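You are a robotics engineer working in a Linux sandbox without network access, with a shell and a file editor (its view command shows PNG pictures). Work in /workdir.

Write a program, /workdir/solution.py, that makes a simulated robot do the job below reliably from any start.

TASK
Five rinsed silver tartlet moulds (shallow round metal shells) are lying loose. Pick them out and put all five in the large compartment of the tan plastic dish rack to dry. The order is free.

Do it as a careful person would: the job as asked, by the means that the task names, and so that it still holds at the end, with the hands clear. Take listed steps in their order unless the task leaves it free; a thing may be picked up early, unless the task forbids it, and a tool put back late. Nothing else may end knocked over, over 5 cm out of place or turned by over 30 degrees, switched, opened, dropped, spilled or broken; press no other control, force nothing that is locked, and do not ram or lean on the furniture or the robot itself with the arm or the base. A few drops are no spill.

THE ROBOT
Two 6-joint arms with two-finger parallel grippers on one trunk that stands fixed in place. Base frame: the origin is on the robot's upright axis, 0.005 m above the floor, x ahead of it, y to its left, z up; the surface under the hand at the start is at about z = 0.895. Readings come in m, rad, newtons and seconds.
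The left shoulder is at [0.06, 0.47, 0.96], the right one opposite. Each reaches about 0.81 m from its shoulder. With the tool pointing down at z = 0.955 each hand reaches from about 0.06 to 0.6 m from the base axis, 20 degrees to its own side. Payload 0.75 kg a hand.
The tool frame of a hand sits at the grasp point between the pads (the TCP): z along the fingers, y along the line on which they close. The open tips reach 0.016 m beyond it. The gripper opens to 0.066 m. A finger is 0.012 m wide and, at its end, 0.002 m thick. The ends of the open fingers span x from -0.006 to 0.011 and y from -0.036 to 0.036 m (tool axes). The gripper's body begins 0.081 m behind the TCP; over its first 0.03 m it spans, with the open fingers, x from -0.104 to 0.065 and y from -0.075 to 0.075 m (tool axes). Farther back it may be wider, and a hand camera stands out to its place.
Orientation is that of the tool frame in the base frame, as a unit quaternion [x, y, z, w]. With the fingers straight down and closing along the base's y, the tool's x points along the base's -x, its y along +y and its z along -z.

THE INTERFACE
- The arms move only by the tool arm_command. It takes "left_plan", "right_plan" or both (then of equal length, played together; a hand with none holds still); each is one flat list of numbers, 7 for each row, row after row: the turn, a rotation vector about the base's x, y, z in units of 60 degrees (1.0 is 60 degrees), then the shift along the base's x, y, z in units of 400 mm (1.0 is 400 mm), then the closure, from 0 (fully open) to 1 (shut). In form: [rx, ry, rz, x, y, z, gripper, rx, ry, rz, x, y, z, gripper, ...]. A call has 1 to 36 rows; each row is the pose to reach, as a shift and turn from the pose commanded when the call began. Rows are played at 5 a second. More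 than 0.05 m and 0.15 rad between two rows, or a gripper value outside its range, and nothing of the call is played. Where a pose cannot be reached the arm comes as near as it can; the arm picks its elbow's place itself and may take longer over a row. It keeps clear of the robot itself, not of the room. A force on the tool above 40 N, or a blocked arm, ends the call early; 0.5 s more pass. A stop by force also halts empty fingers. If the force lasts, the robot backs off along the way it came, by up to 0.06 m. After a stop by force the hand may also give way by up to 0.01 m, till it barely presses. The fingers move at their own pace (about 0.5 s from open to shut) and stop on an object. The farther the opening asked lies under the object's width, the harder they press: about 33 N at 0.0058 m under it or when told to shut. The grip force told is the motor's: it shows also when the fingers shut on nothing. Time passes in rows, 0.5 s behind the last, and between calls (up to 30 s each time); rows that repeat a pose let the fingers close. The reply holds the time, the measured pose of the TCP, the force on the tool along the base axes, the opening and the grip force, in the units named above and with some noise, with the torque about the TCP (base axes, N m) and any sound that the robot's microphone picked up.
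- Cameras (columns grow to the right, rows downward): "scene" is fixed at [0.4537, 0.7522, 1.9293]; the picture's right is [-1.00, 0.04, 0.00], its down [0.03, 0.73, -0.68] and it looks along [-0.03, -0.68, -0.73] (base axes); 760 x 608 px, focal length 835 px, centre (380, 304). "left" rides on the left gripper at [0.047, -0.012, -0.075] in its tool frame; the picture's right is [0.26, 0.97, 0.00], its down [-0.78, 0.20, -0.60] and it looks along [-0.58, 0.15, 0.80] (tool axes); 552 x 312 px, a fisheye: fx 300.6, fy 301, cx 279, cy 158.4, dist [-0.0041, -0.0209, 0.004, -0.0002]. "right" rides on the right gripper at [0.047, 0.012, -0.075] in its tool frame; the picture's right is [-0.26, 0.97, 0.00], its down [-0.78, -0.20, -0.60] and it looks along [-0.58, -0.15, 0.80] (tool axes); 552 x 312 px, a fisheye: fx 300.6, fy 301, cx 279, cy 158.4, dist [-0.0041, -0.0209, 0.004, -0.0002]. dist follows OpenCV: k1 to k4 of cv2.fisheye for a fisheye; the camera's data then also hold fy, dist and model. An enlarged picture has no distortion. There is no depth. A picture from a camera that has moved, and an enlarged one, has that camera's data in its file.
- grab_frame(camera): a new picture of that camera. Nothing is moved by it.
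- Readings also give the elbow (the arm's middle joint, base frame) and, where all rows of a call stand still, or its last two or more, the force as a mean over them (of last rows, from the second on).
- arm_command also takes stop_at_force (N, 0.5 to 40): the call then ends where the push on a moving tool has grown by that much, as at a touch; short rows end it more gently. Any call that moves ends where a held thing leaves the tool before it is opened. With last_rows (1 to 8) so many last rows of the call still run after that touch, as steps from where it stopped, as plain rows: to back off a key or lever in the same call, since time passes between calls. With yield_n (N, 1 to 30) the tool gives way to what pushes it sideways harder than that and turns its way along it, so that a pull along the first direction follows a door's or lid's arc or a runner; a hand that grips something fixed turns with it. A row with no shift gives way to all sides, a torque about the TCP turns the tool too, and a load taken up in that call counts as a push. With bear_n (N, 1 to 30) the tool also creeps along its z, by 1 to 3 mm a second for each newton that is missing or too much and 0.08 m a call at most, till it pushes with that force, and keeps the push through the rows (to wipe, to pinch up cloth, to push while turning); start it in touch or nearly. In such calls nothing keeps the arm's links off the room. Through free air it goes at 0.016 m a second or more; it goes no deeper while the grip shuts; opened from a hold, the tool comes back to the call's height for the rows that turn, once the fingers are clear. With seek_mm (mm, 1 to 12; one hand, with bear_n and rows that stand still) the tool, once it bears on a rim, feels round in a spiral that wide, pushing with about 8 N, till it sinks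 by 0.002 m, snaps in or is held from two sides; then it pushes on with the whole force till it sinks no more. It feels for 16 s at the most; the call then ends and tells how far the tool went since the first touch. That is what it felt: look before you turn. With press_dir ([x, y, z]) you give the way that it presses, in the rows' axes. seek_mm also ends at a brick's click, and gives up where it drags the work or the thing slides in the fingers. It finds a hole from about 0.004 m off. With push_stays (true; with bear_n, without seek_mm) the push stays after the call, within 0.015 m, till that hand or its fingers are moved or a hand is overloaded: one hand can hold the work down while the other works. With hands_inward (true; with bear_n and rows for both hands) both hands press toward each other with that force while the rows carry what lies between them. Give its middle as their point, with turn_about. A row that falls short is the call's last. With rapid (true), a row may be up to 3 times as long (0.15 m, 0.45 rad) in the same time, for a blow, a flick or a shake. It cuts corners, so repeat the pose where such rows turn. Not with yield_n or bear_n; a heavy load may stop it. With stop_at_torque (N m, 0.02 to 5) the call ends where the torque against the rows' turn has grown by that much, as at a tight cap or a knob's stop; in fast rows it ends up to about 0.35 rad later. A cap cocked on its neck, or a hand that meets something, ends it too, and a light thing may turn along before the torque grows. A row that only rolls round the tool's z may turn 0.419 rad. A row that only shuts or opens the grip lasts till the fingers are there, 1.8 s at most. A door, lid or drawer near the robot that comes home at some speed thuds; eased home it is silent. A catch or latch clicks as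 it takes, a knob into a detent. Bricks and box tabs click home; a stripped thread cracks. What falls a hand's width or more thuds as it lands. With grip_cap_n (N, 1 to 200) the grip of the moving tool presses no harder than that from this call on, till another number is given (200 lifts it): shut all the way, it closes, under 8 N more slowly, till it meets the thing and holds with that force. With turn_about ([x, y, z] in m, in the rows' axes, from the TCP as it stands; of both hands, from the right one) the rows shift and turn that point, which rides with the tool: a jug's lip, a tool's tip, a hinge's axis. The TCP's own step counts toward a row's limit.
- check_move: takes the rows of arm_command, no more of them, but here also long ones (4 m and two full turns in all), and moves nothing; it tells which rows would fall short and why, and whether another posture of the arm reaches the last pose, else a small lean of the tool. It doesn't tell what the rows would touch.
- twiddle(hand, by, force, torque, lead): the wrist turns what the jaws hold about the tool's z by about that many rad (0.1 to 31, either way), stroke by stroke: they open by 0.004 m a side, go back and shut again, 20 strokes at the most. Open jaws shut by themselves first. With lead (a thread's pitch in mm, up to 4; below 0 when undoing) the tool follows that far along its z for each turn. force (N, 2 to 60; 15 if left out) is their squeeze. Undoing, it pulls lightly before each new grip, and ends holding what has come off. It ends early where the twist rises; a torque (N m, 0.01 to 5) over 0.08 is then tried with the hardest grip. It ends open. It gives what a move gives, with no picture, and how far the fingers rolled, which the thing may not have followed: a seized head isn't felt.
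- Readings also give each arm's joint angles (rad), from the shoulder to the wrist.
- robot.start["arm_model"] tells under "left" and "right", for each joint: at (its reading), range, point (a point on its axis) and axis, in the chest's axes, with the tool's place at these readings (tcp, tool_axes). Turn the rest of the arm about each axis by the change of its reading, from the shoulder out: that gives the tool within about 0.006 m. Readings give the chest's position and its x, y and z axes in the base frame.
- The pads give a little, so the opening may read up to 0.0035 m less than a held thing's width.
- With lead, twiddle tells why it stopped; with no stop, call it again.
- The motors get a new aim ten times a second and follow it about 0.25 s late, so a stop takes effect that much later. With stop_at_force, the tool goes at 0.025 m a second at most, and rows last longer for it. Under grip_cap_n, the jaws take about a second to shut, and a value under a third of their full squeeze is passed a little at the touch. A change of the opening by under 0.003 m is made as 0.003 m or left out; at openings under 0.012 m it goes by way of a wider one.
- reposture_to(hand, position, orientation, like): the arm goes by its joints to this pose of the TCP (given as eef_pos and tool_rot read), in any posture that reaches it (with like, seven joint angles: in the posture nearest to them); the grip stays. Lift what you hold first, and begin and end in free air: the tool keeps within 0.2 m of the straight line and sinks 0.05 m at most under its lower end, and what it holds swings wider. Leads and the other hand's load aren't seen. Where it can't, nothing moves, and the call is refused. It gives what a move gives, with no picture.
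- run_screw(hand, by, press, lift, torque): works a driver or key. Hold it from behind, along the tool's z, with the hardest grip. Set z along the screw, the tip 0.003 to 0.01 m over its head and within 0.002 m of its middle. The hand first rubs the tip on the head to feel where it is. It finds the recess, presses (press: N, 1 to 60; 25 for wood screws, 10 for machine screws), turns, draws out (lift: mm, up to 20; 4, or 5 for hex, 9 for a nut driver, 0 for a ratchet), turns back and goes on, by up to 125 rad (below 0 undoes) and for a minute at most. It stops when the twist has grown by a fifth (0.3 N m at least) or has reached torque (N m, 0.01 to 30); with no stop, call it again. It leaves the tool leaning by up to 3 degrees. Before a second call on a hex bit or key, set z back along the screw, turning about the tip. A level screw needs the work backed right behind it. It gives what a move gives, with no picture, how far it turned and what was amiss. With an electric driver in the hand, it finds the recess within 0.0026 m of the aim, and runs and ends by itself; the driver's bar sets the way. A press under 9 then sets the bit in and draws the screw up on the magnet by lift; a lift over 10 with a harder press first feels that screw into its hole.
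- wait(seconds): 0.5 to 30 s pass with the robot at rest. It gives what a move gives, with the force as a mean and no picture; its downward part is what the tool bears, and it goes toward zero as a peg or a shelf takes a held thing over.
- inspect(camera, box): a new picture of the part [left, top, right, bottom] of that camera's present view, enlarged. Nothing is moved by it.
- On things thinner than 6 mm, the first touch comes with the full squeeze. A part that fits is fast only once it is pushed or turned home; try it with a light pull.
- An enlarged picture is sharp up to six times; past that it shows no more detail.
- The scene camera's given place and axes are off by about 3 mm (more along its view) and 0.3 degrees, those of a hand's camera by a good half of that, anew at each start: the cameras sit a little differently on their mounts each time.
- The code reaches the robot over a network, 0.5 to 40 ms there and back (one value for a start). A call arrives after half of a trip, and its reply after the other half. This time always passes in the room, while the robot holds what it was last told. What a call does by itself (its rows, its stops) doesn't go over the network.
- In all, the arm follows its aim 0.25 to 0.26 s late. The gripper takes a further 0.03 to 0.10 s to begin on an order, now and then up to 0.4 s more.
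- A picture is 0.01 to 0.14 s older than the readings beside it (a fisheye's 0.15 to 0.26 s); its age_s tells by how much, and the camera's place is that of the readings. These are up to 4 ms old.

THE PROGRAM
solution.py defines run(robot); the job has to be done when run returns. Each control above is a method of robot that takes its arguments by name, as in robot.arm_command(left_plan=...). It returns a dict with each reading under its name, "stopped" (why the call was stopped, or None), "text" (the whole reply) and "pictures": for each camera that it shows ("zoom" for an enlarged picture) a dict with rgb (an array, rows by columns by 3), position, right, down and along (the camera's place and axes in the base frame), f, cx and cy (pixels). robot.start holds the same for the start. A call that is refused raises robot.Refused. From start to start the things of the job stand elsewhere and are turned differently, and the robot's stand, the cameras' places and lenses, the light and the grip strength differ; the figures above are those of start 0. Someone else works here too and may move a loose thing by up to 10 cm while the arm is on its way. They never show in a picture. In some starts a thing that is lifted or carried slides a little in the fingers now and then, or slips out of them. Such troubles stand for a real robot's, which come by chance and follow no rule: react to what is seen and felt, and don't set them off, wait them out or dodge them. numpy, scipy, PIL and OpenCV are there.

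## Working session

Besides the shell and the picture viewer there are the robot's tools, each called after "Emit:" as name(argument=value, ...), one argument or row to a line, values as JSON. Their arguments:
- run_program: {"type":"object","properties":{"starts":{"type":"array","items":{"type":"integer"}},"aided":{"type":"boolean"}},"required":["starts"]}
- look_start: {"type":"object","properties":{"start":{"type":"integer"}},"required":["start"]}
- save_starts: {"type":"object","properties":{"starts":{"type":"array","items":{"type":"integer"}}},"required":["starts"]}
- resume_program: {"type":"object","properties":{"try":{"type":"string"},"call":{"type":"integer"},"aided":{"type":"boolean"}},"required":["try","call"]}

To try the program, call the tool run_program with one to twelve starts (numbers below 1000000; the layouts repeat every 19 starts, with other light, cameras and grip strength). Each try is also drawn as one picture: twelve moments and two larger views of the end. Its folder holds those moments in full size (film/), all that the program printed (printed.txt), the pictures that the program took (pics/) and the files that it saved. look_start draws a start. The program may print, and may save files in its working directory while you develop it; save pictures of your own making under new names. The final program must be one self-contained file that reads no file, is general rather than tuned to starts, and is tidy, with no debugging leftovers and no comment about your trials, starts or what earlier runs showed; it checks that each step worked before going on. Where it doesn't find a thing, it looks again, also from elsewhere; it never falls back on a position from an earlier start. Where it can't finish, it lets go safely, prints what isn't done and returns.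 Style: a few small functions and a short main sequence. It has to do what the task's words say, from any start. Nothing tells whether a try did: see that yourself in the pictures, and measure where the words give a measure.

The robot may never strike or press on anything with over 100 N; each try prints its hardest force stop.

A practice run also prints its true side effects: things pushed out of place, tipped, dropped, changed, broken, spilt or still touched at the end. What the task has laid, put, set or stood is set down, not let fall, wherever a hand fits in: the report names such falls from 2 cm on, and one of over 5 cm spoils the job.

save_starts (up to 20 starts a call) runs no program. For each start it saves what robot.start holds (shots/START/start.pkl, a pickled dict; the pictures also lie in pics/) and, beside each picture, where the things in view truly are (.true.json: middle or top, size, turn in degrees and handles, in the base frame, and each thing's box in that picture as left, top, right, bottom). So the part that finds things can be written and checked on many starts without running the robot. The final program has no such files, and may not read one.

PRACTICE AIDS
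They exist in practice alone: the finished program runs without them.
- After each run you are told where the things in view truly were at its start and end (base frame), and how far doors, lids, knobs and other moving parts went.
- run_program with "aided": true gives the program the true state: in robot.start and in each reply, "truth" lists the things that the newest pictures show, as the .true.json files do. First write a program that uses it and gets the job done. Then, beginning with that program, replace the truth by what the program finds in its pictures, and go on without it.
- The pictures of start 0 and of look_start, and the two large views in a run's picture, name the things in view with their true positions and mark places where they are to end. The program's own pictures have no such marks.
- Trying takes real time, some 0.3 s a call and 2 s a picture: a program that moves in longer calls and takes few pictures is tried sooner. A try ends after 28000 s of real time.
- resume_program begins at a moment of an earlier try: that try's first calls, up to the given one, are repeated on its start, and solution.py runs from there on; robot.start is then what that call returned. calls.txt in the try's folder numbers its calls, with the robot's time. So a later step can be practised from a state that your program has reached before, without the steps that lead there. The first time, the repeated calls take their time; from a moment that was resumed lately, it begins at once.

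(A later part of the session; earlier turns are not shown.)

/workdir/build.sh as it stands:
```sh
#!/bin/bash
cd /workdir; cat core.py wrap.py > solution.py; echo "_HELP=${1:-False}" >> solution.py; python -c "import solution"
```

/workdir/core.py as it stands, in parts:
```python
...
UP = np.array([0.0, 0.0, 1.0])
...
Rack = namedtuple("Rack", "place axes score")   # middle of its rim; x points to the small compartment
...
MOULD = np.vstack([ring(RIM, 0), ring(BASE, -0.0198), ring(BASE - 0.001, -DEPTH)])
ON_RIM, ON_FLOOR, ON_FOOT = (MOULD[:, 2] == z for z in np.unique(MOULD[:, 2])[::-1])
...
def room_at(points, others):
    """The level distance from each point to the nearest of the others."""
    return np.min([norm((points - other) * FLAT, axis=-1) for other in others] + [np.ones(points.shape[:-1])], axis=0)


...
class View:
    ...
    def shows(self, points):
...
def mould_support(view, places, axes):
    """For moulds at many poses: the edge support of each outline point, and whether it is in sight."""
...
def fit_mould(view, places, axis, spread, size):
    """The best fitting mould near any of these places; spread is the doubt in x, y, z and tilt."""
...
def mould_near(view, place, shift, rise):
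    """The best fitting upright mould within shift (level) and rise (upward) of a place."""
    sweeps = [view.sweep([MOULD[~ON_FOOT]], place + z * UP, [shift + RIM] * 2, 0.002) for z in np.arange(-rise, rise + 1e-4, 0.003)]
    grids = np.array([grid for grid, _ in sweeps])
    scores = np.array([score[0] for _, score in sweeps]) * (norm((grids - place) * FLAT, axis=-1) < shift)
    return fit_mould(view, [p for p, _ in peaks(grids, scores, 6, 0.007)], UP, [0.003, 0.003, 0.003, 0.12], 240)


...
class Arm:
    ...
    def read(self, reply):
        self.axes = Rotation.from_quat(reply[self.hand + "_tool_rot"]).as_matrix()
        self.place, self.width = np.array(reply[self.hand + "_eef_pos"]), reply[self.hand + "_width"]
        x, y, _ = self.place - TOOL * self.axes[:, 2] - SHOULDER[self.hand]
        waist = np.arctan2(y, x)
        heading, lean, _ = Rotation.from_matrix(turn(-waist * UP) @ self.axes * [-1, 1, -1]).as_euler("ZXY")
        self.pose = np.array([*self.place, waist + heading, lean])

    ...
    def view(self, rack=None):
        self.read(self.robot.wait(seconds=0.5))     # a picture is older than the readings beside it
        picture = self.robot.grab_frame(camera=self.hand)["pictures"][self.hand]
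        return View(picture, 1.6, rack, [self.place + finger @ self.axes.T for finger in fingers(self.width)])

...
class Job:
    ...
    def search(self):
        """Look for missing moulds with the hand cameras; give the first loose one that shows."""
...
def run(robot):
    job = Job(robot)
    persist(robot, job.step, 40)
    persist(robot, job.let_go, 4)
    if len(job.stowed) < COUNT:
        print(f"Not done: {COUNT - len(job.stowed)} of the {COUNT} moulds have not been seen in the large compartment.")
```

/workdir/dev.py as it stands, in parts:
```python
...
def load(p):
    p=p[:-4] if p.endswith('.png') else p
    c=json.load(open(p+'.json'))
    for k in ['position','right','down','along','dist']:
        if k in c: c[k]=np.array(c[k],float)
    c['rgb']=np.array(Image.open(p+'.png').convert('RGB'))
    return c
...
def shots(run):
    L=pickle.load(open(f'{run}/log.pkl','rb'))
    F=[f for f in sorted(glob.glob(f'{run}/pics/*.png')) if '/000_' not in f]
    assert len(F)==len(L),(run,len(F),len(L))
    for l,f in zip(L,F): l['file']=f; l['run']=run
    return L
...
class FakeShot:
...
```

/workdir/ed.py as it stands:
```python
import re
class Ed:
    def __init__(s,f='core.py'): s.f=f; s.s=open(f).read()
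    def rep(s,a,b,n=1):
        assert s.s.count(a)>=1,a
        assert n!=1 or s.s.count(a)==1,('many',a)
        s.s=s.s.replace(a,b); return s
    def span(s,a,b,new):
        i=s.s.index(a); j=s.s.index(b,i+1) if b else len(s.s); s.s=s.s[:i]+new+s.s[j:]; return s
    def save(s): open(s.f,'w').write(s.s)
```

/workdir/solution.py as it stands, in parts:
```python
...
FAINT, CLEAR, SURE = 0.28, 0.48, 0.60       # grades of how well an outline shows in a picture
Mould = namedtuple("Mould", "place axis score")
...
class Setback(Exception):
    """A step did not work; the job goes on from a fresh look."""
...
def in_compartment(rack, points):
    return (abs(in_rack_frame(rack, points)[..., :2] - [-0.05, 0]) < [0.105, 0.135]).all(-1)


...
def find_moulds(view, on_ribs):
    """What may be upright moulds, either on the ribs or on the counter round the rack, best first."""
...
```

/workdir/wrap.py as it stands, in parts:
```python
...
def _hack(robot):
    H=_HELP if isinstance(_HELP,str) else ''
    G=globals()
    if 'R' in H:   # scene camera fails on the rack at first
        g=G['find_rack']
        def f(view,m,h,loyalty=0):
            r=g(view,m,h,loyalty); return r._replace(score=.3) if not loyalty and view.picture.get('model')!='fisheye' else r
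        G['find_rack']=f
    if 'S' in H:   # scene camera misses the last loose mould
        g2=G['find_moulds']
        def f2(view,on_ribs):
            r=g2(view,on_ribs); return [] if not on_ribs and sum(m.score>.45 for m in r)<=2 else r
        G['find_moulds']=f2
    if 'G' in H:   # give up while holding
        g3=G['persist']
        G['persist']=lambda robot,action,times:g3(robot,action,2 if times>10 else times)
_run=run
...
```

View /workdir/pics/v.png

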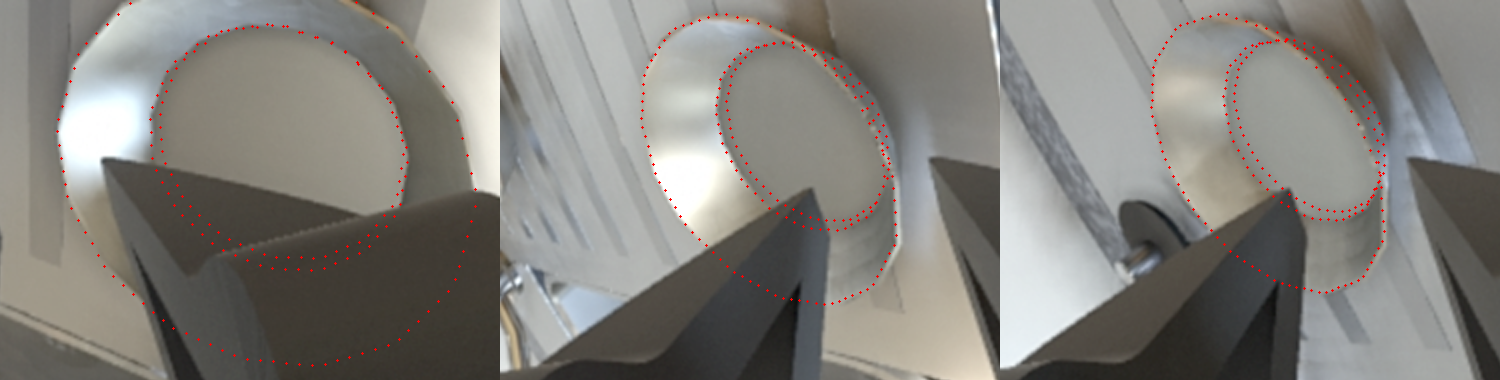

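```bash
cd /workdir && cat > ev3.py <<'E'
from dev import *; import core; from core import *
import sys,re
from multiprocessing import Pool
cv2.setNumThreads(1)
def one(run):
    L=shots(run); T=open(run+'/log.txt').read(); out=[]; rng=np.random.default_rng(0); rack=None
    for l in L:
        if 'rack' in l: rack=Rack(*l['rack'])
        m=re.search(rf"#{l['n']} near (\[.*?\]) sc (\S+) .* err (\[.*?\])",T)
        if not m or 'grasp' not in l['by'] or norm(eval(m[3]))>30: continue
        arm=Arm(FakeShot(l),l['cam']); v=arm.view(rack); p=np.array(eval(m[1]))/1000; e=np.array(eval(m[3]))/1000
        P=[np.array(t['centre'])+e for t in l['truth'] if t['name']=='tartlet mould']
        def feat(f,ok):
            (s,),(sh,)=mould_support(v,f.place[None],core.LAST[0][None])
            out.append([ok,'pass_over' in l['by'],f.score,*core.LAST[1:],s.sum()/sh.sum(),s.sum(),sh.sum(),int(run.split('start')[1]),l['n'],norm(f.place-p)])
        if float(m[2])<.64: feat(fit_mould(v,[p],UP,[.003,.003,.003,.12],240),1)
        if arm.place[2]-p[2]>.035:
          for k in range(2):
            a=rng.uniform(0,7); q=p+rng.uniform(.055,.09)*np.array([np.cos(a),np.sin(a),0])
            if room_at(q,P)>.05 and v.shows(q+MOULD[ON_RIM,:3]).mean()>.5:
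                f=mould_near(v,q,.035,.024)
                if room_at(f.place,P)>.012: feat(f,0)
    return out
if __name__=='__main__':
    R=np.array(sum(Pool(2).map(one,sorted(glob.glob('runs/01[34]_*'))),[]),float); np.save('ev3.npy',R)
E
time OMP_NUM_THREADS=1 python ev3.py; python - <<'E'
import numpy as np
np.set_printoptions(precision=2,suppress=True,linewidth=170)
R=np.load('/workdir/ev3.npy'); T=R[R[:,0]==1]; F=R[R[:,0]==0]; print(len(T),len(F))
for n,f in dict(cur=lambda R:R[:,2],total=lambda R:R[:,7],mean=lambda R:R[:,8],avg=lambda R:(R[:,3]+R[:,4])/2,sq=lambda R:R[:,9]/np.sqrt(140*R[:,10])).items():
    print(n,np.sort(f(T))[:8],np.sort(f(F))[::-1][:14])
print(F[np.argsort(-F[:,2])[:8]]); print(T[np.argsort(T[:,8])[:5]])
E
```

```text
71 64
cur [0.46 0.48 0.5  0.51 0.52 0.52 0.53 0.53] [0.73 0.72 0.72 0.64 0.56 0.56 0.48 0.48 0.48 0.48 0.48 0.45 0.45 0.44]
total [16.84 18.48 20.39 21.83 22.86 23.7  24.13 25.22] [25.52 23.18 22.84 20.3  19.27 19.09 18.93 18.66 15.87 13.49 13.06 11.68 11.28 10.3 ]
mean [0.45 0.46 0.5  0.5  0.52 0.52 0.52 0.52] [0.83 0.72 0.63 0.59 0.59 0.58 0.58 0.5  0.49 0.48 0.48 0.47 0.46 0.46]
avg [0.45 0.46 0.47 0.49 0.5  0.5  0.51 0.51] [0.62 0.61 0.6  0.52 0.47 0.44 0.43 0.42 0.42 0.41 0.41 0.4  0.39 0.39]
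sq [0.39 0.39 0.42 0.42 0.43 0.43 0.44 0.44] [0.44 0.42 0.41 0.39 0.39 0.38 0.38 0.38 0.34 0.34 0.34 0.32 0.31 0.31]
[[  0.     0.     0.73   0.73   0.3    0.48   0.21  19.27   0.58  34.19  59.     1.    11.     0.09]
 [  0.     0.     0.72   0.72   0.48   0.55   0.3   23.18   0.59  41.89  71.    14.    11.     0.09]
 [  0.     0.     0.72   0.77   0.47   0.52   0.29  25.52   0.63  42.3   67.     2.    11.     0.09]
 [  0.     0.     0.64   0.64   0.58   0.48   0.23  22.84   0.59  39.79  67.    12.    88.     0.1 ]
 [  0.     0.     0.56   0.57   0.31   0.67   0.66  20.3    0.47  44.49  95.    14.    60.     0.01]
 [  0.     0.     0.56   0.56   0.27   0.54   0.23  15.87   0.46  36.08  79.    14.   156.     0.05]
 [  0.     0.     0.48   0.48   0.27   0.45   0.27   9.35   0.43  24.09  56.    11.    99.     0.07]
 [  0.     1.     0.48   0.48   0.33   0.33   0.14   8.36   0.5   17.99  36.     1.   125.     0.08]]
[[  1.     1.     0.52   0.52   0.41   0.69   0.57  18.48   0.45  46.18 102.     1.    77.     0.  ]
 [  1.     1.     0.53   0.53   0.38   0.7    0.59  16.84   0.46  47.16 102.     1.   125.     0.  ]
 [  1.     1.     0.55   0.55   0.43   0.8    0.57  21.83   0.5   54.15 108.     1.   128.     0.  ]
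 [  1.     1.     0.58   0.58   0.42   0.6    0.86  24.13   0.5   49.24  98.    12.    57.     0.  ]
 [  1.     0.     0.46   0.46   0.61   0.8    0.61  27.19   0.52  53.11 103.   101.   128.     0.  ]]
real	1m46.632s
user	3m12.881s
sys	0m7.240s
```

```bash
cd /workdir && python - <<'E'
from ed import Ed
e=Ed()
e.rep('FAINT, CLEAR, SURE = 0.28, 0.48, 0.60       # grades of how well an outline shows in a picture','FAINT, FAIR, CLEAR, SURE = 0.28, 0.40, 0.48, 0.60       # grades of how well an outline shows')
e.rep('''            if mould.score < CLEAR:
                raise Setback(f"the {arm.hand} hand does not''','''            if mould.score < FAIR:
                raise Setback(f"the {arm.hand} hand does not''')
e.rep('''        if mould.score < CLEAR:
            raise Setback("the mould is not seen''','''        if mould.score < FAIR:
            raise Setback("the mould is not seen''')
e.rep('''        found = [Mould(place, axis, score - 0.12 * sum(norm(place - miss) < 0.025 for miss in self.misses))
                 for place, axis, score in find_moulds(view, on_ribs=False)]
''','''        found = [self.doubted(mould) for mould in find_moulds(view, on_ribs=False)]
''')
e.rep('''    def travel_height(self):''','''    def doubted(self, mould):
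        """The mould, with its score lowered for each time that a hand has reached there in vain."""
        return mould._replace(score=mould.score - 0.12 * sum(norm(mould.place - miss) < 0.025 for miss in self.misses))

    def travel_height(self):''')
e.rep('            elif mould.score > CLEAR:','            elif self.doubted(mould).score > FAIR and not in_compartment(self.rack, mould.place):')
e.save()
E
./build.sh '"G"'; python - <<'E'
s=open('/workdir/solution.py').read()
print(len(s.split('\n')))
E
```

```text
850
```

Emit:
run_program(
  starts=[0],
  aided=true,
)

```text
start 0: the program ran to its end; ended at 69 s after 36 calls; force stops 0; side effects: none; picture: runs/015_start0/film.png
truly, at the start (base frame, m): tartlet mould middle [0.388, 0.088, 0.91], turned -92.0 degrees; dish rack top [0.523, -0.132, 0.902], turned -89.0 degrees; tartlet mould middle [0.43, 0.17, 0.91], turned -89.0 degrees; tartlet mould middle [0.482, 0.075, 0.91], turned -89.0 degrees; tartlet mould middle [0.535, 0.168, 0.91], turned -89.0 degrees; tartlet mould middle [0.673, 0.139, 0.91], turned 89.0 degrees; microwave door middle [0.566, -0.515, 1.039], turned to 0.0 degrees (shut 0.0, open 100.0); microwave power dial middle [0.541, -0.74, 1.093], turned to 180.0 degrees (shut 0.0, open 180.0); microwave timer dial middle [0.541, -0.74, 0.994], turned to 0.0 degrees (shut 0.0, open 300.0); chopping board middle [0.688, -0.565, 1.177], turned -87.0 degrees; cheese board middle [0.688, -0.565, 1.192], turned -92.0 degrees
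truly, at the end (base frame, m): tartlet mould middle [0.581, -0.089, 0.95], turned -82.0 degrees; dish rack top [0.523, -0.132, 0.902], turned -89.0 degrees; tartlet mould middle [0.43, 0.17, 0.91], turned -89.0 degrees; tartlet mould middle [0.482, 0.075, 0.91], turned -89.0 degrees; tartlet mould middle [0.535, 0.168, 0.91], turned -89.0 degrees; tartlet mould middle [0.673, 0.139, 0.91], turned 89.0 degrees; dishwasher start button middle [0.32, -0.254, 0.717], slid to -0.0 (shut 0.0, open 0.003); eco button middle [0.318, -0.124, 0.717], slid to -0.0 (shut 0.0, open 0.003)
truly, parts that move: microwave door turns from 0 (shut) to 100 (open) degrees: 0 at the start, 0 to 0 on the way, 0 at the end; microwave power dial turns from 0 (shut) to 180 (open) degrees: 180 at the start, 180 to 180 on the way, 180 at the end; microwave timer dial turns from 0 (shut) to 300 (open) degrees: 0 at the start, 0 to 0 on the way, 0 at the end; eco button slides from 0 (shut) to 3 (open) mm: -0 at the start, -0 to -0 on the way, -0 at the end; dishwasher power button slides from 0 (shut) to 3 (open) mm: -0 at the start, -0 to -0 on the way, -0 at the end; dishwasher start button slides from 0 (shut) to 3 (open) mm: -0 at the start, -0 to -0 on the way, -0 at the end
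```

```bash
cd /workdir && tail -14 runs/015_start0/log.txt | cut -c1-170; ./build.sh
```

```text
   #8 rack [561, -145, 978] 0.95 err [-2, -14, 2]
   #8 stock loose [(531, 157, 0.78), (426, 158, 0.77), (477, 63, 0.77), (670, 128, 0.73), (385, 75, 0.72)] stowed []
#8 CHOOSE right [385, 75, 924] [119. -31.]
   #12 near [385, 92, 921] sc 0.72 tilt 3 err [-2, 4, -1] ttilt 0
   #15 near [386, 94, 920] sc 0.71 tilt 3 err [-2, 5, -2] ttilt 0
   #21 held [377, 89, 1025] sc 0.72 tilt 5 err [-1, 6, -4] ttilt 2 tool [-5, -35, 24] w 0.0017
   #22 rack [562, -127, 974] 0.89 err [-1, 4, -2]
#22 PUT right [17, 44, -14] [127. -31.]
   #25 rack [562, -127, 974] 0.79 err [-1, 4, -2]
   #27 held [575, -83, 1009] sc 0.72 tilt 5 err [-3, 3, -5] ttilt 2 tool [-4, -35, 25] w 0.0017
   #27 reading_error [-1, -1, 1] [0.39 0.44 1.   0.79]
   #33 near [581, -83, 956] sc 0.70 tilt 3 err [0, 5, -6] ttilt 0
Not done: 4 of the 5 moulds have not been seen in the large compartment.
maxF 25
```

```bash
cd /workdir && sed -i 's/2 if times>10/1 if times>10/' wrap.py && ./build.sh '"G"'
```

```text
(no output)
```

Emit:
run_program(
  starts=[0],
  aided=true,
)

```text
start 0: the program ran to its end; ended at 70 s after 36 calls; force stops 0; side effects: none; picture: runs/016_start0/film.png
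truly, at the start (base frame, m): tartlet mould middle [0.388, 0.088, 0.91], turned -92.0 degrees; dish rack top [0.523, -0.132, 0.902], turned -89.0 degrees; tartlet mould middle [0.43, 0.17, 0.91], turned -89.0 degrees; tartlet mould middle [0.482, 0.075, 0.91], turned -89.0 degrees; tartlet mould middle [0.535, 0.168, 0.91], turned -89.0 degrees; tartlet mould middle [0.673, 0.139, 0.91], turned 89.0 degrees; microwave door middle [0.566, -0.515, 1.039], turned to 0.0 degrees (shut 0.0, open 100.0); microwave power dial middle [0.541, -0.74, 1.093], turned to 180.0 degrees (shut 0.0, open 180.0); microwave timer dial middle [0.541, -0.74, 0.994], turned to 0.0 degrees (shut 0.0, open 300.0); chopping board middle [0.688, -0.565, 1.177], turned -87.0 degrees; cheese board middle [0.688, -0.565, 1.192], turned -92.0 degrees
truly, at the end (base frame, m): tartlet mould middle [0.391, 0.091, 0.91], turned -89.0 degrees; dish rack top [0.523, -0.132, 0.902], turned -89.0 degrees; tartlet mould middle [0.431, 0.172, 0.91], turned -90.0 degrees; tartlet mould middle [0.482, 0.075, 0.91], turned -89.0 degrees; tartlet mould middle [0.535, 0.168, 0.91], turned -89.0 degrees; tartlet mould middle [0.673, 0.139, 0.91], turned 89.0 degrees; dishwasher start button middle [0.32, -0.254, 0.717], slid to -0.0 (shut 0.0, open 0.003); eco button middle [0.318, -0.124, 0.717], slid to -0.0 (shut 0.0, open 0.003)
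truly, parts that move: microwave door turns from 0 (shut) to 100 (open) degrees: 0 at the start, 0 to 0 on the way, 0 at the end; microwave power dial turns from 0 (shut) to 180 (open) degrees: 180 at the start, 180 to 180 on the way, 180 at the end; microwave timer dial turns from 0 (shut) to 300 (open) degrees: 0 at the start, 0 to 0 on the way, 0 at the end; eco button slides from 0 (shut) to 3 (open) mm: -0 at the start, -0 to -0 on the way, -0 at the end; dishwasher power button slides from 0 (shut) to 3 (open) mm: -0 at the start, -0 to -0 on the way, -0 at the end; dishwasher start button slides from 0 (shut) to 3 (open) mm: -0 at the start, -0 to -0 on the way, -0 at the end
```

```bash
cd /workdir && tail -12 runs/016_start0/log.txt | cut -c1-170; ./build.sh
```

```text
   #15 near [386, 94, 920] sc 0.70 tilt 3 err [-1, 5, -2] ttilt 0
   #21 held [375, 88, 1028] sc 0.75 tilt 4 err [-2, 5, -3] ttilt 1 tool [-3, -35, 20] w 0.0017
   #22 rack [562, -127, 974] 0.89 err [-1, 4, -2]
   #22 stock loose [(479, 81, 0.78), (532, 175, 0.77), (427, 176, 0.72), (671, 146, 0.71)] stowed [] MISS [[378, 82, 1031]]
#22 PUT right [-170, 230, -54] [120. -37.]
   #25 rack [562, -127, 974] 0.94 err [-1, 4, -2]
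   #27 held [384, 101, 1016] sc 0.68 tilt 8 err [-2, 6, -4] ttilt 5 tool [-4, -35, 21] w 0.0017
   #27 reading_error [0, 1, -1] [0.43 0.53 1.   0.82]
   #31 go err [3, 2, 5] 0.008
   #33 near [391, 98, 919] sc 0.66 tilt 3 err [1, 7, -3] ttilt 0
Not done: 5 of the 5 moulds have not been seen in the large compartment.
maxF 24
```

Emit:
run_program(
  starts=[103,104,105,106,107,108,109,110,111,112,113,114],
)

```text
start 103: the program ran to its end; ended at 444 s after 237 calls; force stops 0; side effects: none; picture: runs/017_start103/film.png
truly, at the start (base frame, m): tartlet mould middle [0.338, 0.096, 0.913], turned -91.0 degrees; dish rack top [0.476, -0.121, 0.905], turned -88.0 degrees; tartlet mould middle [0.378, 0.179, 0.913], turned -88.0 degrees; tartlet mould middle [0.431, 0.085, 0.913], turned -88.0 degrees; tartlet mould middle [0.502, 0.208, 0.913], turned -4.0 degrees; tartlet mould middle [0.625, 0.17, 0.913], turned 99.0 degrees; microwave door middle [0.525, -0.504, 1.042], turned to 0.0 degrees (shut 0.0, open 100.0); microwave power dial middle [0.504, -0.729, 1.096], turned to 180.0 degrees (shut 0.0, open 180.0); chopping board middle [0.649, -0.551, 1.181], turned -86.0 degrees; cheese board middle [0.649, -0.551, 1.195], turned -91.0 degrees; microwave timer dial middle [0.504, -0.729, 0.997], turned to 0.0 degrees (shut 0.0, open 300.0); microwave turntable middle [0.676, -0.508, 0.947], turned to 0.0 degrees (shut 0.0, open 90.0)
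truly, at the end (base frame, m): tartlet mould middle [0.469, -0.145, 0.953], turned -114.0 degrees; dish rack top [0.476, -0.121, 0.905], turned -88.0 degrees; tartlet mould middle [0.398, -0.078, 0.953], turned -85.0 degrees; tartlet mould middle [0.534, -0.074, 0.953], turned -120.0 degrees; tartlet mould middle [0.534, -0.219, 0.953], turned -138.0 degrees; tartlet mould middle [0.401, -0.222, 0.953], turned -113.0 degrees; dishwasher start button middle [0.275, -0.247, 0.72], slid to -0.0 (shut 0.0, open 0.003); tap spout middle [0.67, 0.387, 0.991], turned to 0.0 degrees (shut -20.0, open 75.0); dish rack middle [0.516, -0.12, 0.94], turned -88.0 degrees
truly, parts that move: microwave door turns from 0 (shut) to 100 (open) degrees: 0 at the start, 0 to 0 on the way, 0 at the end; microwave power dial turns from 0 (shut) to 180 (open) degrees: 180 at the start, 180 to 180 on the way, 180 at the end; microwave timer dial turns from 0 (shut) to 300 (open) degrees: 0 at the start, 0 to 0 on the way, 0 at the end; microwave turntable turns from 0 (shut) to 90 (open) degrees: 0 at the start, 0 to 0 on the way, 0 at the end; tap spout turns from -20 (shut) to 75 (open) degrees: 0 at the start, 0 to 0 on the way, 0 at the end; eco button slides from 0 (shut) to 3 (open) mm: -0 at the start, -0 to -0 on the way, -0 at the end; tap lever turns from 0 (shut) to 28 (open) degrees: -0 at the start, -0 to -0 on the way, -0 at the end; dishwasher start button slides from 0 (shut) to 3 (open) mm: -0 at the start, -0 to -0 on the way, -0 at the end

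start 104: the program ran to its end; ended at 407 s after 216 calls; force stops 0; side effects: none; picture: runs/017_start104/film.png
truly, at the start (base frame, m): tartlet mould middle [0.384, -0.033, 0.918], turned -88.0 degrees; dish rack top [0.534, -0.242, 0.91], turned -85.0 degrees; tartlet mould middle [0.419, 0.052, 0.918], turned -85.0 degrees; tartlet mould middle [0.477, -0.038, 0.918], turned -85.0 degrees; tartlet mould middle [0.524, 0.058, 0.918], turned -85.0 degrees; tartlet mould middle [0.665, 0.03, 0.918], turned 149.0 degrees; dish rack middle [0.574, -0.239, 0.945], turned -85.0 degrees; scouring pad middle [0.68, -0.135, 0.967], turned -85.0 degrees; dishwasher power button middle [0.318, -0.119, 0.725], slid to -0.0 (shut 0.0, open 0.003)
truly, at the end (base frame, m): tartlet mould middle [0.452, -0.199, 0.957], turned 9.0 degrees; dish rack top [0.534, -0.243, 0.91], turned -85.0 degrees; tartlet mould middle [0.598, -0.337, 0.957], turned -131.0 degrees; tartlet mould middle [0.461, -0.34, 0.957], turned 111.0 degrees; tartlet mould middle [0.584, -0.194, 0.957], turned -150.0 degrees; tartlet mould middle [0.52, -0.26, 0.958], turned 57.0 degrees; eco button middle [0.329, -0.249, 0.725], slid to -0.0 (shut 0.0, open 0.003); hot wash button middle [0.332, -0.284, 0.725], slid to -0.0 (shut 0.0, open 0.003); tap spout middle [0.7, 0.276, 0.995], turned to 0.0 degrees (shut -20.0, open 75.0); quick wash button middle [0.335, -0.319, 0.725], slid to -0.0 (shut 0.0, open 0.003)
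truly, parts that move: dishwasher power button slides from 0 (shut) to 3 (open) mm: -0 at the start, -0 to -0 on the way, -0 at the end; tap spout turns from -20 (shut) to 75 (open) degrees: 0 at the start, 0 to 0 on the way, 0 at the end; eco button slides from 0 (shut) to 3 (open) mm: -0 at the start, -0 to -0 on the way, -0 at the end; microwave door turns from 0 (shut) to 100 (open) degrees: 0 at the start, 0 to 0 on the way, 0 at the end; tap lever turns from 0 (shut) to 28 (open) degrees: -0 at the start, -0 to -0 on the way, -0 at the end; hot wash button slides from 0 (shut) to 3 (open) mm: -0 at the start, -0 to -0 on the way, -0 at the end; quick wash button slides from 0 (shut) to 3 (open) mm: -0 at the start, -0 to -0 on the way, -0 at the end

start 105: the program ran to its end; ended at 427 s after 233 calls; force stops 0; side effects: none; picture: runs/017_start105/film.png
truly, at the start (base frame, m): tartlet mould middle [0.417, 0.033, 0.913], turned -87.0 degrees; dish rack top [0.572, -0.174, 0.905], turned -84.0 degrees; tartlet mould middle [0.451, 0.118, 0.913], turned -84.0 degrees; tartlet mould middle [0.511, 0.029, 0.913], turned -83.0 degrees; tartlet mould middle [0.555, 0.126, 0.913], turned -84.0 degrees; tartlet mould middle [0.681, 0.075, 0.913], turned -70.0 degrees; dish rack middle [0.611, -0.169, 0.94], turned -84.0 degrees
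truly, at the end (base frame, m): tartlet mould middle [0.624, -0.124, 0.953], turned -78.0 degrees; dish rack top [0.572, -0.174, 0.905], turned -84.0 degrees; tartlet mould middle [0.504, -0.273, 0.953], turned 127.0 degrees; tartlet mould middle [0.487, -0.14, 0.953], turned -67.0 degrees; tartlet mould middle [0.638, -0.263, 0.953], turned 162.0 degrees; tartlet mould middle [0.562, -0.193, 0.953], turned -150.0 degrees
truly, parts that move: eco button slides from 0 (shut) to 3 (open) mm: -0 at the start, -0 to -0 on the way, -0 at the end; dishwasher power button slides from 0 (shut) to 3 (open) mm: -0 at the start, -0 to -0 on the way, -0 at the end; microwave door turns from 0 (shut) to 100 (open) degrees: 0 at the start, 0 to 0 on the way, 0 at the end; tap spout turns from -20 (shut) to 75 (open) degrees: 0 at the start, 0 to 0 on the way, 0 at the end; tap lever turns from 0 (shut) to 28 (open) degrees: -0 at the start, -0 to -0 on the way, -0 at the end; microwave turntable turns from 0 (shut) to 90 (open) degrees: 0 at the start, 0 to 0 on the way, 0 at the end

start 106: the program ran to its end; ended at 436 s after 224 calls; force stops 0; side effects: none; picture: runs/017_start106/film.png
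truly, at the start (base frame, m): tartlet mould middle [0.366, -0.093, 0.911], turned -99.0 degrees; dish rack top [0.453, -0.367, 0.904], turned -87.0 degrees; tartlet mould middle [0.418, -0.017, 0.911], turned -97.0 degrees; tartlet mould middle [0.457, -0.117, 0.911], turned -96.0 degrees; tartlet mould middle [0.589, -0.017, 0.911], turned 169.0 degrees; tartlet mould middle [0.561, -0.127, 0.911], turned -97.0 degrees; dish rack middle [0.493, -0.364, 0.939], turned -87.0 degrees; washing-up liquid cap middle [0.648, 0.585, 1.079], turned -107.0 degrees; scouring pad middle [0.603, -0.263, 0.961], turned -87.0 degrees; washing-up liquid bottle middle [0.648, 0.585, 0.983], turned -107.0 degrees; steel beaker middle [0.612, -0.378, 0.956], turned -87.0 degrees; dishwasher power button middle [0.285, -0.165, 0.719], slid to -0.0 (shut 0.0, open 0.003)
truly, at the end (base frame, m): tartlet mould middle [0.51, -0.465, 0.951], turned -138.0 degrees; dish rack top [0.449, -0.367, 0.904], turned -88.0 degrees; tartlet mould middle [0.371, -0.462, 0.951], turned 68.0 degrees; tartlet mould middle [0.372, -0.275, 0.93], turned 23.0 degrees; tartlet mould middle [0.374, -0.353, 0.951], turned -150.0 degrees; tartlet mould middle [0.505, -0.318, 0.951], turned -58.0 degrees; eco button middle [0.27, -0.295, 0.719], slid to -0.0 (shut 0.0, open 0.003); hot wash button middle [0.266, -0.329, 0.719], slid to -0.0 (shut 0.0, open 0.003); quick wash button middle [0.262, -0.364, 0.719], slid to -0.0 (shut 0.0, open 0.003); dish rack middle [0.489, -0.366, 0.939], turned -88.0 degrees
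truly, parts that move: dishwasher power button slides from 0 (shut) to 3 (open) mm: -0 at the start, -0 to -0 on the way, -0 at the end; microwave door turns from 0 (shut) to 100 (open) degrees: 0 at the start, 0 to 0 on the way, 0 at the end; tap spout turns from -20 (shut) to 75 (open) degrees: 0 at the start, 0 to 0 on the way, 0 at the end; tap lever turns from 0 (shut) to 28 (open) degrees: -0 at the start, -0 to -0 on the way, -0 at the end; eco button slides from 0 (shut) to 3 (open) mm: -0 at the start, -0 to -0 on the way, -0 at the end; hot wash button slides from 0 (shut) to 3 (open) mm: -0 at the start, -0 to -0 on the way, -0 at the end; quick wash button slides from 0 (shut) to 3 (open) mm: -0 at the start, -0 to -0 on the way, -0 at the end

start 107: the program ran to its end; ended at 395 s after 211 calls; force stops 0; side effects: none; picture: runs/017_start107/film.png
truly, at the start (base frame, m): tartlet mould middle [0.362, 0.181, 0.921], turned -88.0 degrees; dish rack top [0.514, -0.027, 0.913], turned -85.0 degrees; tartlet mould middle [0.397, 0.266, 0.921], turned -85.0 degrees; tartlet mould middle [0.456, 0.176, 0.921], turned -84.0 degrees; tartlet mould middle [0.518, 0.297, 0.921], turned 8.0 degrees; tartlet mould middle [0.56, 0.188, 0.921], turned -85.0 degrees; microwave door middle [0.587, -0.406, 1.05], turned to 0.0 degrees (shut 0.0, open 100.0); microwave power dial middle [0.58, -0.632, 1.104], turned to 180.0 degrees (shut 0.0, open 180.0); microwave timer dial middle [0.58, -0.632, 1.006], turned to 0.0 degrees (shut 0.0, open 300.0); chopping board middle [0.713, -0.446, 1.189], turned -83.0 degrees; cheese board middle [0.713, -0.446, 1.203], turned -88.0 degrees; tap spout middle [0.676, 0.492, 0.999], turned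 to 0.0 degrees (shut -20.0, open 75.0)
truly, at the end (base frame, m): tartlet mould middle [0.445, -0.133, 0.961], turned -105.0 degrees; dish rack top [0.513, -0.027, 0.913], turned -85.0 degrees; tartlet mould middle [0.569, 0.019, 0.961], turned -60.0 degrees; tartlet mould middle [0.505, -0.054, 0.961], turned -169.0 degrees; tartlet mould middle [0.436, 0.016, 0.961], turned -22.0 degrees; tartlet mould middle [0.581, -0.121, 0.961], turned -156.0 degrees
truly, parts that move: microwave door turns from 0 (shut) to 100 (open) degrees: 0 at the start, 0 to 0 on the way, 0 at the end; microwave power dial turns from 0 (shut) to 180 (open) degrees: 180 at the start, 180 to 180 on the way, 180 at the end; microwave timer dial turns from 0 (shut) to 300 (open) degrees: 0 at the start, 0 to 0 on the way, 0 at the end; tap spout turns from -20 (shut) to 75 (open) degrees: 0 at the start, 0 to 0 on the way, 0 at the end; dishwasher power button slides from 0 (shut) to 3 (open) mm: -0 at the start, -0 to -0 on the way, -0 at the end; dishwasher start button slides from 0 (shut) to 3 (open) mm: -0 at the start, -0 to -0 on the way, -0 at the end; quick wash button slides from 0 (shut) to 3 (open) mm: -0 at the start, -0 to -0 on the way, -0 at the end; tap lever turns from 0 (shut) to 28 (open) degrees: -0 at the start, -0 to -0 on the way, -0 at the end

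start 108: the program ran to its end; ended at 464 s after 245 calls; force stops 0; side effects: none; picture: runs/017_start108/film.png
truly, at the start (base frame, m): tartlet mould middle [0.38, 0.042, 0.909], turned -90.0 degrees; dish rack top [0.522, -0.173, 0.901], turned -87.0 degrees; tartlet mould middle [0.419, 0.125, 0.909], turned -88.0 degrees; tartlet mould middle [0.474, 0.033, 0.909], turned -87.0 degrees; tartlet mould middle [0.524, 0.127, 0.909], turned -87.0 degrees; tartlet mould middle [0.694, 0.097, 0.909], turned 120.0 degrees; microwave door middle [0.578, -0.555, 1.038], turned to 0.0 degrees (shut 0.0, open 100.0); microwave power dial middle [0.56, -0.781, 1.092], turned to 180.0 degrees (shut 0.0, open 180.0); chopping board middle [0.702, -0.601, 1.176], turned -85.0 degrees; cheese board middle [0.702, -0.601, 1.191], turned -90.0 degrees; microwave timer dial middle [0.56, -0.781, 0.993], turned to 0.0 degrees (shut 0.0, open 300.0)
truly, at the end (base frame, m): tartlet mould middle [0.571, -0.13, 0.949], turned -76.0 degrees; dish rack top [0.518, -0.177, 0.901], turned -87.0 degrees; tartlet mould middle [0.444, -0.281, 0.949], turned 90.0 degrees; tartlet mould middle [0.436, -0.138, 0.949], turned -29.0 degrees; tartlet mould middle [0.579, -0.275, 0.949], turned 122.0 degrees; tartlet mould middle [0.51, -0.204, 0.949], turned 25.0 degrees; quick wash button middle [0.321, -0.242, 0.716], slid to -0.0 (shut 0.0, open 0.003); dishwasher start button middle [0.323, -0.302, 0.716], slid to -0.0 (shut 0.0, open 0.003)
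truly, parts that move: microwave door turns from 0 (shut) to 100 (open) degrees: 0 at the start, 0 to 0 on the way, 0 at the end; microwave power dial turns from 0 (shut) to 180 (open) degrees: 180 at the start, 180 to 180 on the way, 180 at the end; microwave timer dial turns from 0 (shut) to 300 (open) degrees: 0 at the start, 0 to 0 on the way, 0 at the end; dishwasher power button slides from 0 (shut) to 3 (open) mm: -0 at the start, -0 to -0 on the way, -0 at the end; tap spout turns from -20 (shut) to 75 (open) degrees: 0 at the start, 0 to 0 on the way, 0 at the end; tap lever turns from 0 (shut) to 28 (open) degrees: -0 at the start, -0 to -0 on the way, -0 at the end; microwave turntable turns from 0 (shut) to 90 (open) degrees: 0 at the start, 0 to 0 on the way, 0 at the end; quick wash button slides from 0 (shut) to 3 (open) mm: -0 at the start, -0 to -0 on the way, -0 at the end

start 109: the program ran to its end; ended at 460 s after 254 calls; force stops 0; side effects: none; picture: runs/017_start109/film.png
truly, at the start (base frame, m): tartlet mould middle [0.402, 0.079, 0.924], turned -98.0 degrees; dish rack top [0.516, -0.152, 0.916], turned -95.0 degrees; tartlet mould middle [0.451, 0.157, 0.924], turned -95.0 degrees; tartlet mould middle [0.494, 0.058, 0.924], turned -94.0 degrees; tartlet mould middle [0.555, 0.146, 0.924], turned -95.0 degrees; tartlet mould middle [0.682, 0.118, 0.924], turned -33.0 degrees; microwave door middle [0.523, -0.538, 1.052], turned to 0.0 degrees (shut 0.0, open 100.0); microwave power dial middle [0.477, -0.759, 1.107], turned to 180.0 degrees (shut 0.0, open 180.0); chopping board middle [0.64, -0.598, 1.191], turned -93.0 degrees; cheese board middle [0.64, -0.598, 1.206], turned -98.0 degrees; microwave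 timer dial middle [0.477, -0.759, 1.008], turned to 0.0 degrees (shut 0.0, open 300.0); microwave turntable middle [0.672, -0.558, 0.957], turned to 0.0 degrees (shut 0.0, open 90.0)
truly, at the end (base frame, m): tartlet mould middle [0.578, -0.121, 0.964], turned -83.0 degrees; dish rack top [0.515, -0.157, 0.916], turned -94.0 degrees; tartlet mould middle [0.428, -0.252, 0.964], turned 67.0 degrees; tartlet mould middle [0.44, -0.112, 0.964], turned -121.0 degrees; tartlet mould middle [0.568, -0.262, 0.964], turned 116.0 degrees; tartlet mould middle [0.506, -0.189, 0.964], turned -166.0 degrees; dishwasher start button middle [0.302, -0.255, 0.731], slid to -0.0 (shut 0.0, open 0.003)
truly, parts that move: microwave door turns from 0 (shut) to 100 (open) degrees: 0 at the start, 0 to 0 on the way, 0 at the end; microwave power dial turns from 0 (shut) to 180 (open) degrees: 180 at the start, 180 to 180 on the way, 180 at the end; microwave timer dial turns from 0 (shut) to 300 (open) degrees: 0 at the start, 0 to 0 on the way, 0 at the end; microwave turntable turns from 0 (shut) to 90 (open) degrees: 0 at the start, 0 to 0 on the way, 0 at the end; eco button slides from 0 (shut) to 3 (open) mm: -0 at the start, -0 to -0 on the way, -0 at the end; dishwasher power button slides from 0 (shut) to 3 (open) mm: -0 at the start, -0 to -0 on the way, -0 at the end; tap spout turns from -20 (shut) to 75 (open) degrees: 0 at the start, 0 to 0 on the way, 0 at the end; tap lever turns from 0 (shut) to 28 (open) degrees: -0 at the start, -0 to -0 on the way, -0 at the end

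start 110: the program ran to its end; ended at 448 s after 243 calls; force stops 0; side effects: none; picture: runs/017_start110/film.png
truly, at the start (base frame, m): tartlet mould middle [0.334, 0.138, 0.906], turned -90.0 degrees; tartlet mould middle [0.372, 0.221, 0.906], turned -88.0 degrees; tartlet mould middle [0.427, 0.129, 0.906], turned -87.0 degrees; tartlet mould middle [0.477, 0.223, 0.906], turned -87.0 degrees; tartlet mould middle [0.609, 0.209, 0.906], turned -139.0 degrees; microwave door middle [0.531, -0.459, 1.034], turned to 0.0 degrees (shut 0.0, open 100.0); microwave power dial middle [0.513, -0.685, 1.089], turned to 180.0 degrees (shut 0.0, open 180.0); microwave timer dial middle [0.513, -0.685, 0.99], turned to 0.0 degrees (shut 0.0, open 300.0); chopping board middle [0.655, -0.505, 1.173], turned -85.0 degrees; cheese board middle [0.655, -0.505, 1.188], turned -90.0 degrees; microwave turntable middle [0.681, -0.461, 0.939], turned to 0.0 degrees (shut 0.0, open 90.0)
truly, at the end (base frame, m): tartlet mould middle [0.404, -0.186, 0.946], turned 162.0 degrees; dish rack top [0.475, -0.079, 0.898], turned -87.0 degrees; tartlet mould middle [0.533, -0.035, 0.946], turned -156.0 degrees; tartlet mould middle [0.469, -0.104, 0.946], turned 178.0 degrees; tartlet mould middle [0.394, -0.045, 0.946], turned -109.0 degrees; tartlet mould middle [0.538, -0.176, 0.946], turned 97.0 degrees; tap spout middle [0.661, 0.434, 0.983], turned to 0.0 degrees (shut -20.0, open 75.0); dish rack middle [0.515, -0.077, 0.933], turned -87.0 degrees
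truly, parts that move: microwave door turns from 0 (shut) to 100 (open) degrees: 0 at the start, 0 to 0 on the way, 0 at the end; microwave power dial turns from 0 (shut) to 180 (open) degrees: 180 at the start, 180 to 180 on the way, 180 at the end; microwave timer dial turns from 0 (shut) to 300 (open) degrees: 0 at the start, 0 to 0 on the way, 0 at the end; microwave turntable turns from 0 (shut) to 90 (open) degrees: 0 at the start, 0 to 0 on the way, 0 at the end; tap spout turns from -20 (shut) to 75 (open) degrees: 0 at the start, 0 to 0 on the way, 0 at the end; tap lever turns from 0 (shut) to 28 (open) degrees: -0 at the start, -0 to -0 on the way, -0 at the end

start 111: the program ran to its end; ended at 504 s after 266 calls; force stops 0; side effects: none; picture: runs/017_start111/film.png
truly, at the start (base frame, m): tartlet mould middle [0.323, 0.139, 0.921], turned -89.0 degrees; dish rack top [0.442, -0.114, 0.913], turned -79.0 degrees; tartlet mould middle [0.359, 0.223, 0.921], turned -86.0 degrees; tartlet mould middle [0.416, 0.132, 0.921], turned -85.0 degrees; tartlet mould middle [0.464, 0.228, 0.921], turned -86.0 degrees; tartlet mould middle [0.61, 0.16, 0.921], turned -20.0 degrees; microwave door middle [0.535, -0.453, 1.049], turned to 0.0 degrees (shut 0.0, open 100.0); chopping board middle [0.661, -0.495, 1.188], turned -84.0 degrees; cheese board middle [0.661, -0.495, 1.202], turned -89.0 degrees; scouring pad middle [0.577, 0.008, 0.97], turned -79.0 degrees; microwave turntable middle [0.686, -0.451, 0.954], turned to 0.0 degrees (shut 0.0, open 90.0); dish rack middle [0.482, -0.107, 0.948], turned -79.0 degrees
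truly, at the end (base frame, m): tartlet mould middle [0.384, -0.226, 0.96], turned 119.0 degrees; dish rack top [0.442, -0.114, 0.913], turned -79.0 degrees; tartlet mould middle [0.491, -0.057, 0.96], turned -156.0 degrees; tartlet mould middle [0.361, -0.088, 0.96], turned -14.0 degrees; tartlet mould middle [0.517, -0.202, 0.96], turned 123.0 degrees; tartlet mould middle [0.438, -0.149, 0.96], turned -103.0 degrees; dish rack middle [0.482, -0.107, 0.948], turned -79.0 degrees; tap spout middle [0.642, 0.444, 0.998], turned to 0.0 degrees (shut -20.0, open 75.0)
truly, parts that move: microwave door turns from 0 (shut) to 100 (open) degrees: 0 at the start, 0 to 0 on the way, 0 at the end; microwave turntable turns from 0 (shut) to 90 (open) degrees: 0 at the start, 0 to 0 on the way, 0 at the end; tap spout turns from -20 (shut) to 75 (open) degrees: 0 at the start, 0 to 0 on the way, 0 at the end; dishwasher power button slides from 0 (shut) to 3 (open) mm: -0 at the start, -0 to -0 on the way, -0 at the end; tap lever turns from 0 (shut) to 28 (open) degrees: -0 at the start, -0 to -0 on the way, -0 at the end

start 112: the program ran to its end; ended at 430 s after 231 calls; force stops 0; side effects: none; picture: runs/017_start112/film.png
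truly, at the start (base frame, m): tartlet mould middle [0.387, 0.036, 0.914], turned -98.0 degrees; dish rack top [0.501, -0.196, 0.906], turned -95.0 degrees; tartlet mould middle [0.437, 0.113, 0.914], turned -95.0 degrees; tartlet mould middle [0.479, 0.015, 0.914], turned -94.0 degrees; tartlet mould middle [0.581, 0.126, 0.914], turned -173.0 degrees; tartlet mould middle [0.583, 0.008, 0.914], turned -95.0 degrees; dish rack middle [0.54, -0.199, 0.941], turned -95.0 degrees; scouring pad middle [0.663, -0.114, 0.963], turned -95.0 degrees
truly, at the end (base frame, m): tartlet mould middle [0.561, -0.157, 0.953], turned -82.0 degrees; dish rack top [0.5, -0.197, 0.906], turned -95.0 degrees; tartlet mould middle [0.413, -0.292, 0.953], turned 69.0 degrees; tartlet mould middle [0.546, -0.302, 0.953], turned 149.0 degrees; tartlet mould middle [0.427, -0.145, 0.953], turned -138.0 degrees; tartlet mould middle [0.486, -0.221, 0.953], turned 179.0 degrees; quick wash button middle [0.291, -0.238, 0.721], slid to -0.0 (shut 0.0, open 0.003); dishwasher start button middle [0.286, -0.298, 0.721], slid to -0.0 (shut 0.0, open 0.003)
truly, parts that move: eco button slides from 0 (shut) to 3 (open) mm: -0 at the start, -0 to -0 on the way, -0 at the end; dishwasher power button slides from 0 (shut) to 3 (open) mm: -0 at the start, -0 to -0 on the way, -0 at the end; microwave door turns from 0 (shut) to 100 (open) degrees: 0 at the start, 0 to 0 on the way, 0 at the end; tap spout turns from -20 (shut) to 75 (open) degrees: 0 at the start, 0 to 0 on the way, 0 at the end; tap lever turns from 0 (shut) to 28 (open) degrees: -0 at the start, -0 to -0 on the way, -0 at the end; microwave turntable turns from 0 (shut) to 90 (open) degrees: 0 at the start, 0 to 0 on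 the way, 0 at the end; quick wash button slides from 0 (shut) to 3 (open) mm: -0 at the start, -0 to -0 on the way, -0 at the end; dishwasher start button slides from 0 (shut) to 3 (open) mm: -0 at the start, -0 to -0 on the way, -0 at the end

start 113: the program ran to its end; ended at 433 s after 235 calls; force stops 0; side effects: none; picture: runs/017_start113/film.png
truly, at the start (base frame, m): tartlet mould middle [0.394, 0.108, 0.914], turned -89.0 degrees; dish rack top [0.558, -0.148, 0.906], turned -76.0 degrees; tartlet mould middle [0.43, 0.192, 0.914], turned -86.0 degrees; tartlet mould middle [0.488, 0.102, 0.914], turned -85.0 degrees; tartlet mould middle [0.535, 0.197, 0.914], turned -86.0 degrees; tartlet mould middle [0.592, 0.111, 0.914], turned -86.0 degrees; microwave door middle [0.608, -0.483, 1.043], turned to 0.0 degrees (shut 0.0, open 100.0); microwave power dial middle [0.597, -0.709, 1.097], turned to 180.0 degrees (shut 0.0, open 180.0); microwave timer dial middle [0.597, -0.709, 0.998], turned to 0.0 degrees (shut 0.0, open 300.0); chopping board middle [0.734, -0.525, 1.182], turned -84.0 degrees; cheese board middle [0.734, -0.525, 1.196], turned -89.0 degrees
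truly, at the end (base frame, m): tartlet mould middle [0.608, -0.087, 0.954], turned -93.0 degrees; dish rack top [0.561, -0.148, 0.906], turned -76.0 degrees; tartlet mould middle [0.509, -0.26, 0.954], turned 97.0 degrees; tartlet mould middle [0.645, -0.223, 0.954], turned -176.0 degrees; tartlet mould middle [0.473, -0.117, 0.954], turned -108.0 degrees; tartlet mould middle [0.566, -0.166, 0.954], turned 172.0 degrees; dishwasher start button middle [0.347, -0.238, 0.721], slid to -0.0 (shut 0.0, open 0.003)
truly, parts that move: microwave door turns from 0 (shut) to 100 (open) degrees: 0 at the start, 0 to 0 on the way, 0 at the end; microwave power dial turns from 0 (shut) to 180 (open) degrees: 180 at the start, 180 to 180 on the way, 180 at the end; microwave timer dial turns from 0 (shut) to 300 (open) degrees: 0 at the start, 0 to 0 on the way, 0 at the end; quick wash button slides from 0 (shut) to 3 (open) mm: -0 at the start, -0 to -0 on the way, -0 at the end; dishwasher power button slides from 0 (shut) to 3 (open) mm: -0 at the start, -0 to -0 on the way, -0 at the end; tap spout turns from -20 (shut) to 75 (open) degrees: 0 at the start, 0 to 0 on the way, 0 at the end; tap lever turns from 0 (shut) to 28 (open) degrees: -0 at the start, -0 to -0 on the way, -0 at the end; microwave turntable turns from 0 (shut) to 90 (open) degrees: 0 at the start, 0 to 0 on the way, 0 at the end

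start 114: the program ran to its end; ended at 421 s after 230 calls; force stops 0; side effects: none; picture: runs/017_start114/film.png
truly, at the start (base frame, m): tartlet mould middle [0.388, 0.088, 0.915], turned -92.0 degrees; dish rack top [0.523, -0.132, 0.908], turned -89.0 degrees; tartlet mould middle [0.43, 0.17, 0.915], turned -89.0 degrees; tartlet mould middle [0.482, 0.075, 0.915], turned -89.0 degrees; tartlet mould middle [0.535, 0.168, 0.915], turned -89.0 degrees; tartlet mould middle [0.673, 0.139, 0.915], turned 89.0 degrees; microwave door middle [0.566, -0.515, 1.044], turned to 0.0 degrees (shut 0.0, open 100.0); microwave power dial middle [0.541, -0.74, 1.099], turned to 180.0 degrees (shut 0.0, open 180.0); microwave timer dial middle [0.541, -0.74, 1.0], turned to 0.0 degrees (shut 0.0, open 300.0); chopping board middle [0.688, -0.565, 1.183], turned -87.0 degrees; cheese board middle [0.688, -0.565, 1.197], turned -92.0 degrees
truly, at the end (base frame, m): tartlet mould middle [0.582, -0.091, 0.955], turned -80.0 degrees; dish rack top [0.522, -0.134, 0.908], turned -89.0 degrees; tartlet mould middle [0.441, -0.237, 0.955], turned 68.0 degrees; tartlet mould middle [0.444, -0.091, 0.955], turned -102.0 degrees; tartlet mould middle [0.579, -0.235, 0.955], turned 118.0 degrees; tartlet mould middle [0.509, -0.168, 0.955], turned -34.0 degrees; dishwasher start button middle [0.32, -0.254, 0.723], slid to -0.0 (shut 0.0, open 0.003)
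truly, parts that move: microwave door turns from 0 (shut) to 100 (open) degrees: 0 at the start, 0 to 0 on the way, 0 at the end; microwave power dial turns from 0 (shut) to 180 (open) degrees: 180 at the start, 180 to 180 on the way, 180 at the end; microwave timer dial turns from 0 (shut) to 300 (open) degrees: 0 at the start, 0 to 0 on the way, 0 at the end; quick wash button slides from 0 (shut) to 3 (open) mm: -0 at the start, -0 to -0 on the way, -0 at the end; eco button slides from 0 (shut) to 3 (open) mm: -0 at the start, -0 to -0 on the way, -0 at the end; dishwasher power button slides from 0 (shut) to 3 (open) mm: -0 at the start, -0 to -0 on the way, -0 at the end; tap spout turns from -20 (shut) to 75 (open) degrees: 0 at the start, 0 to 0 on the way, 0 at the end; tap lever turns from 0 (shut) to 28 (open) degrees: -0 at the start, -0 to -0 on the way, -0 at the end
```

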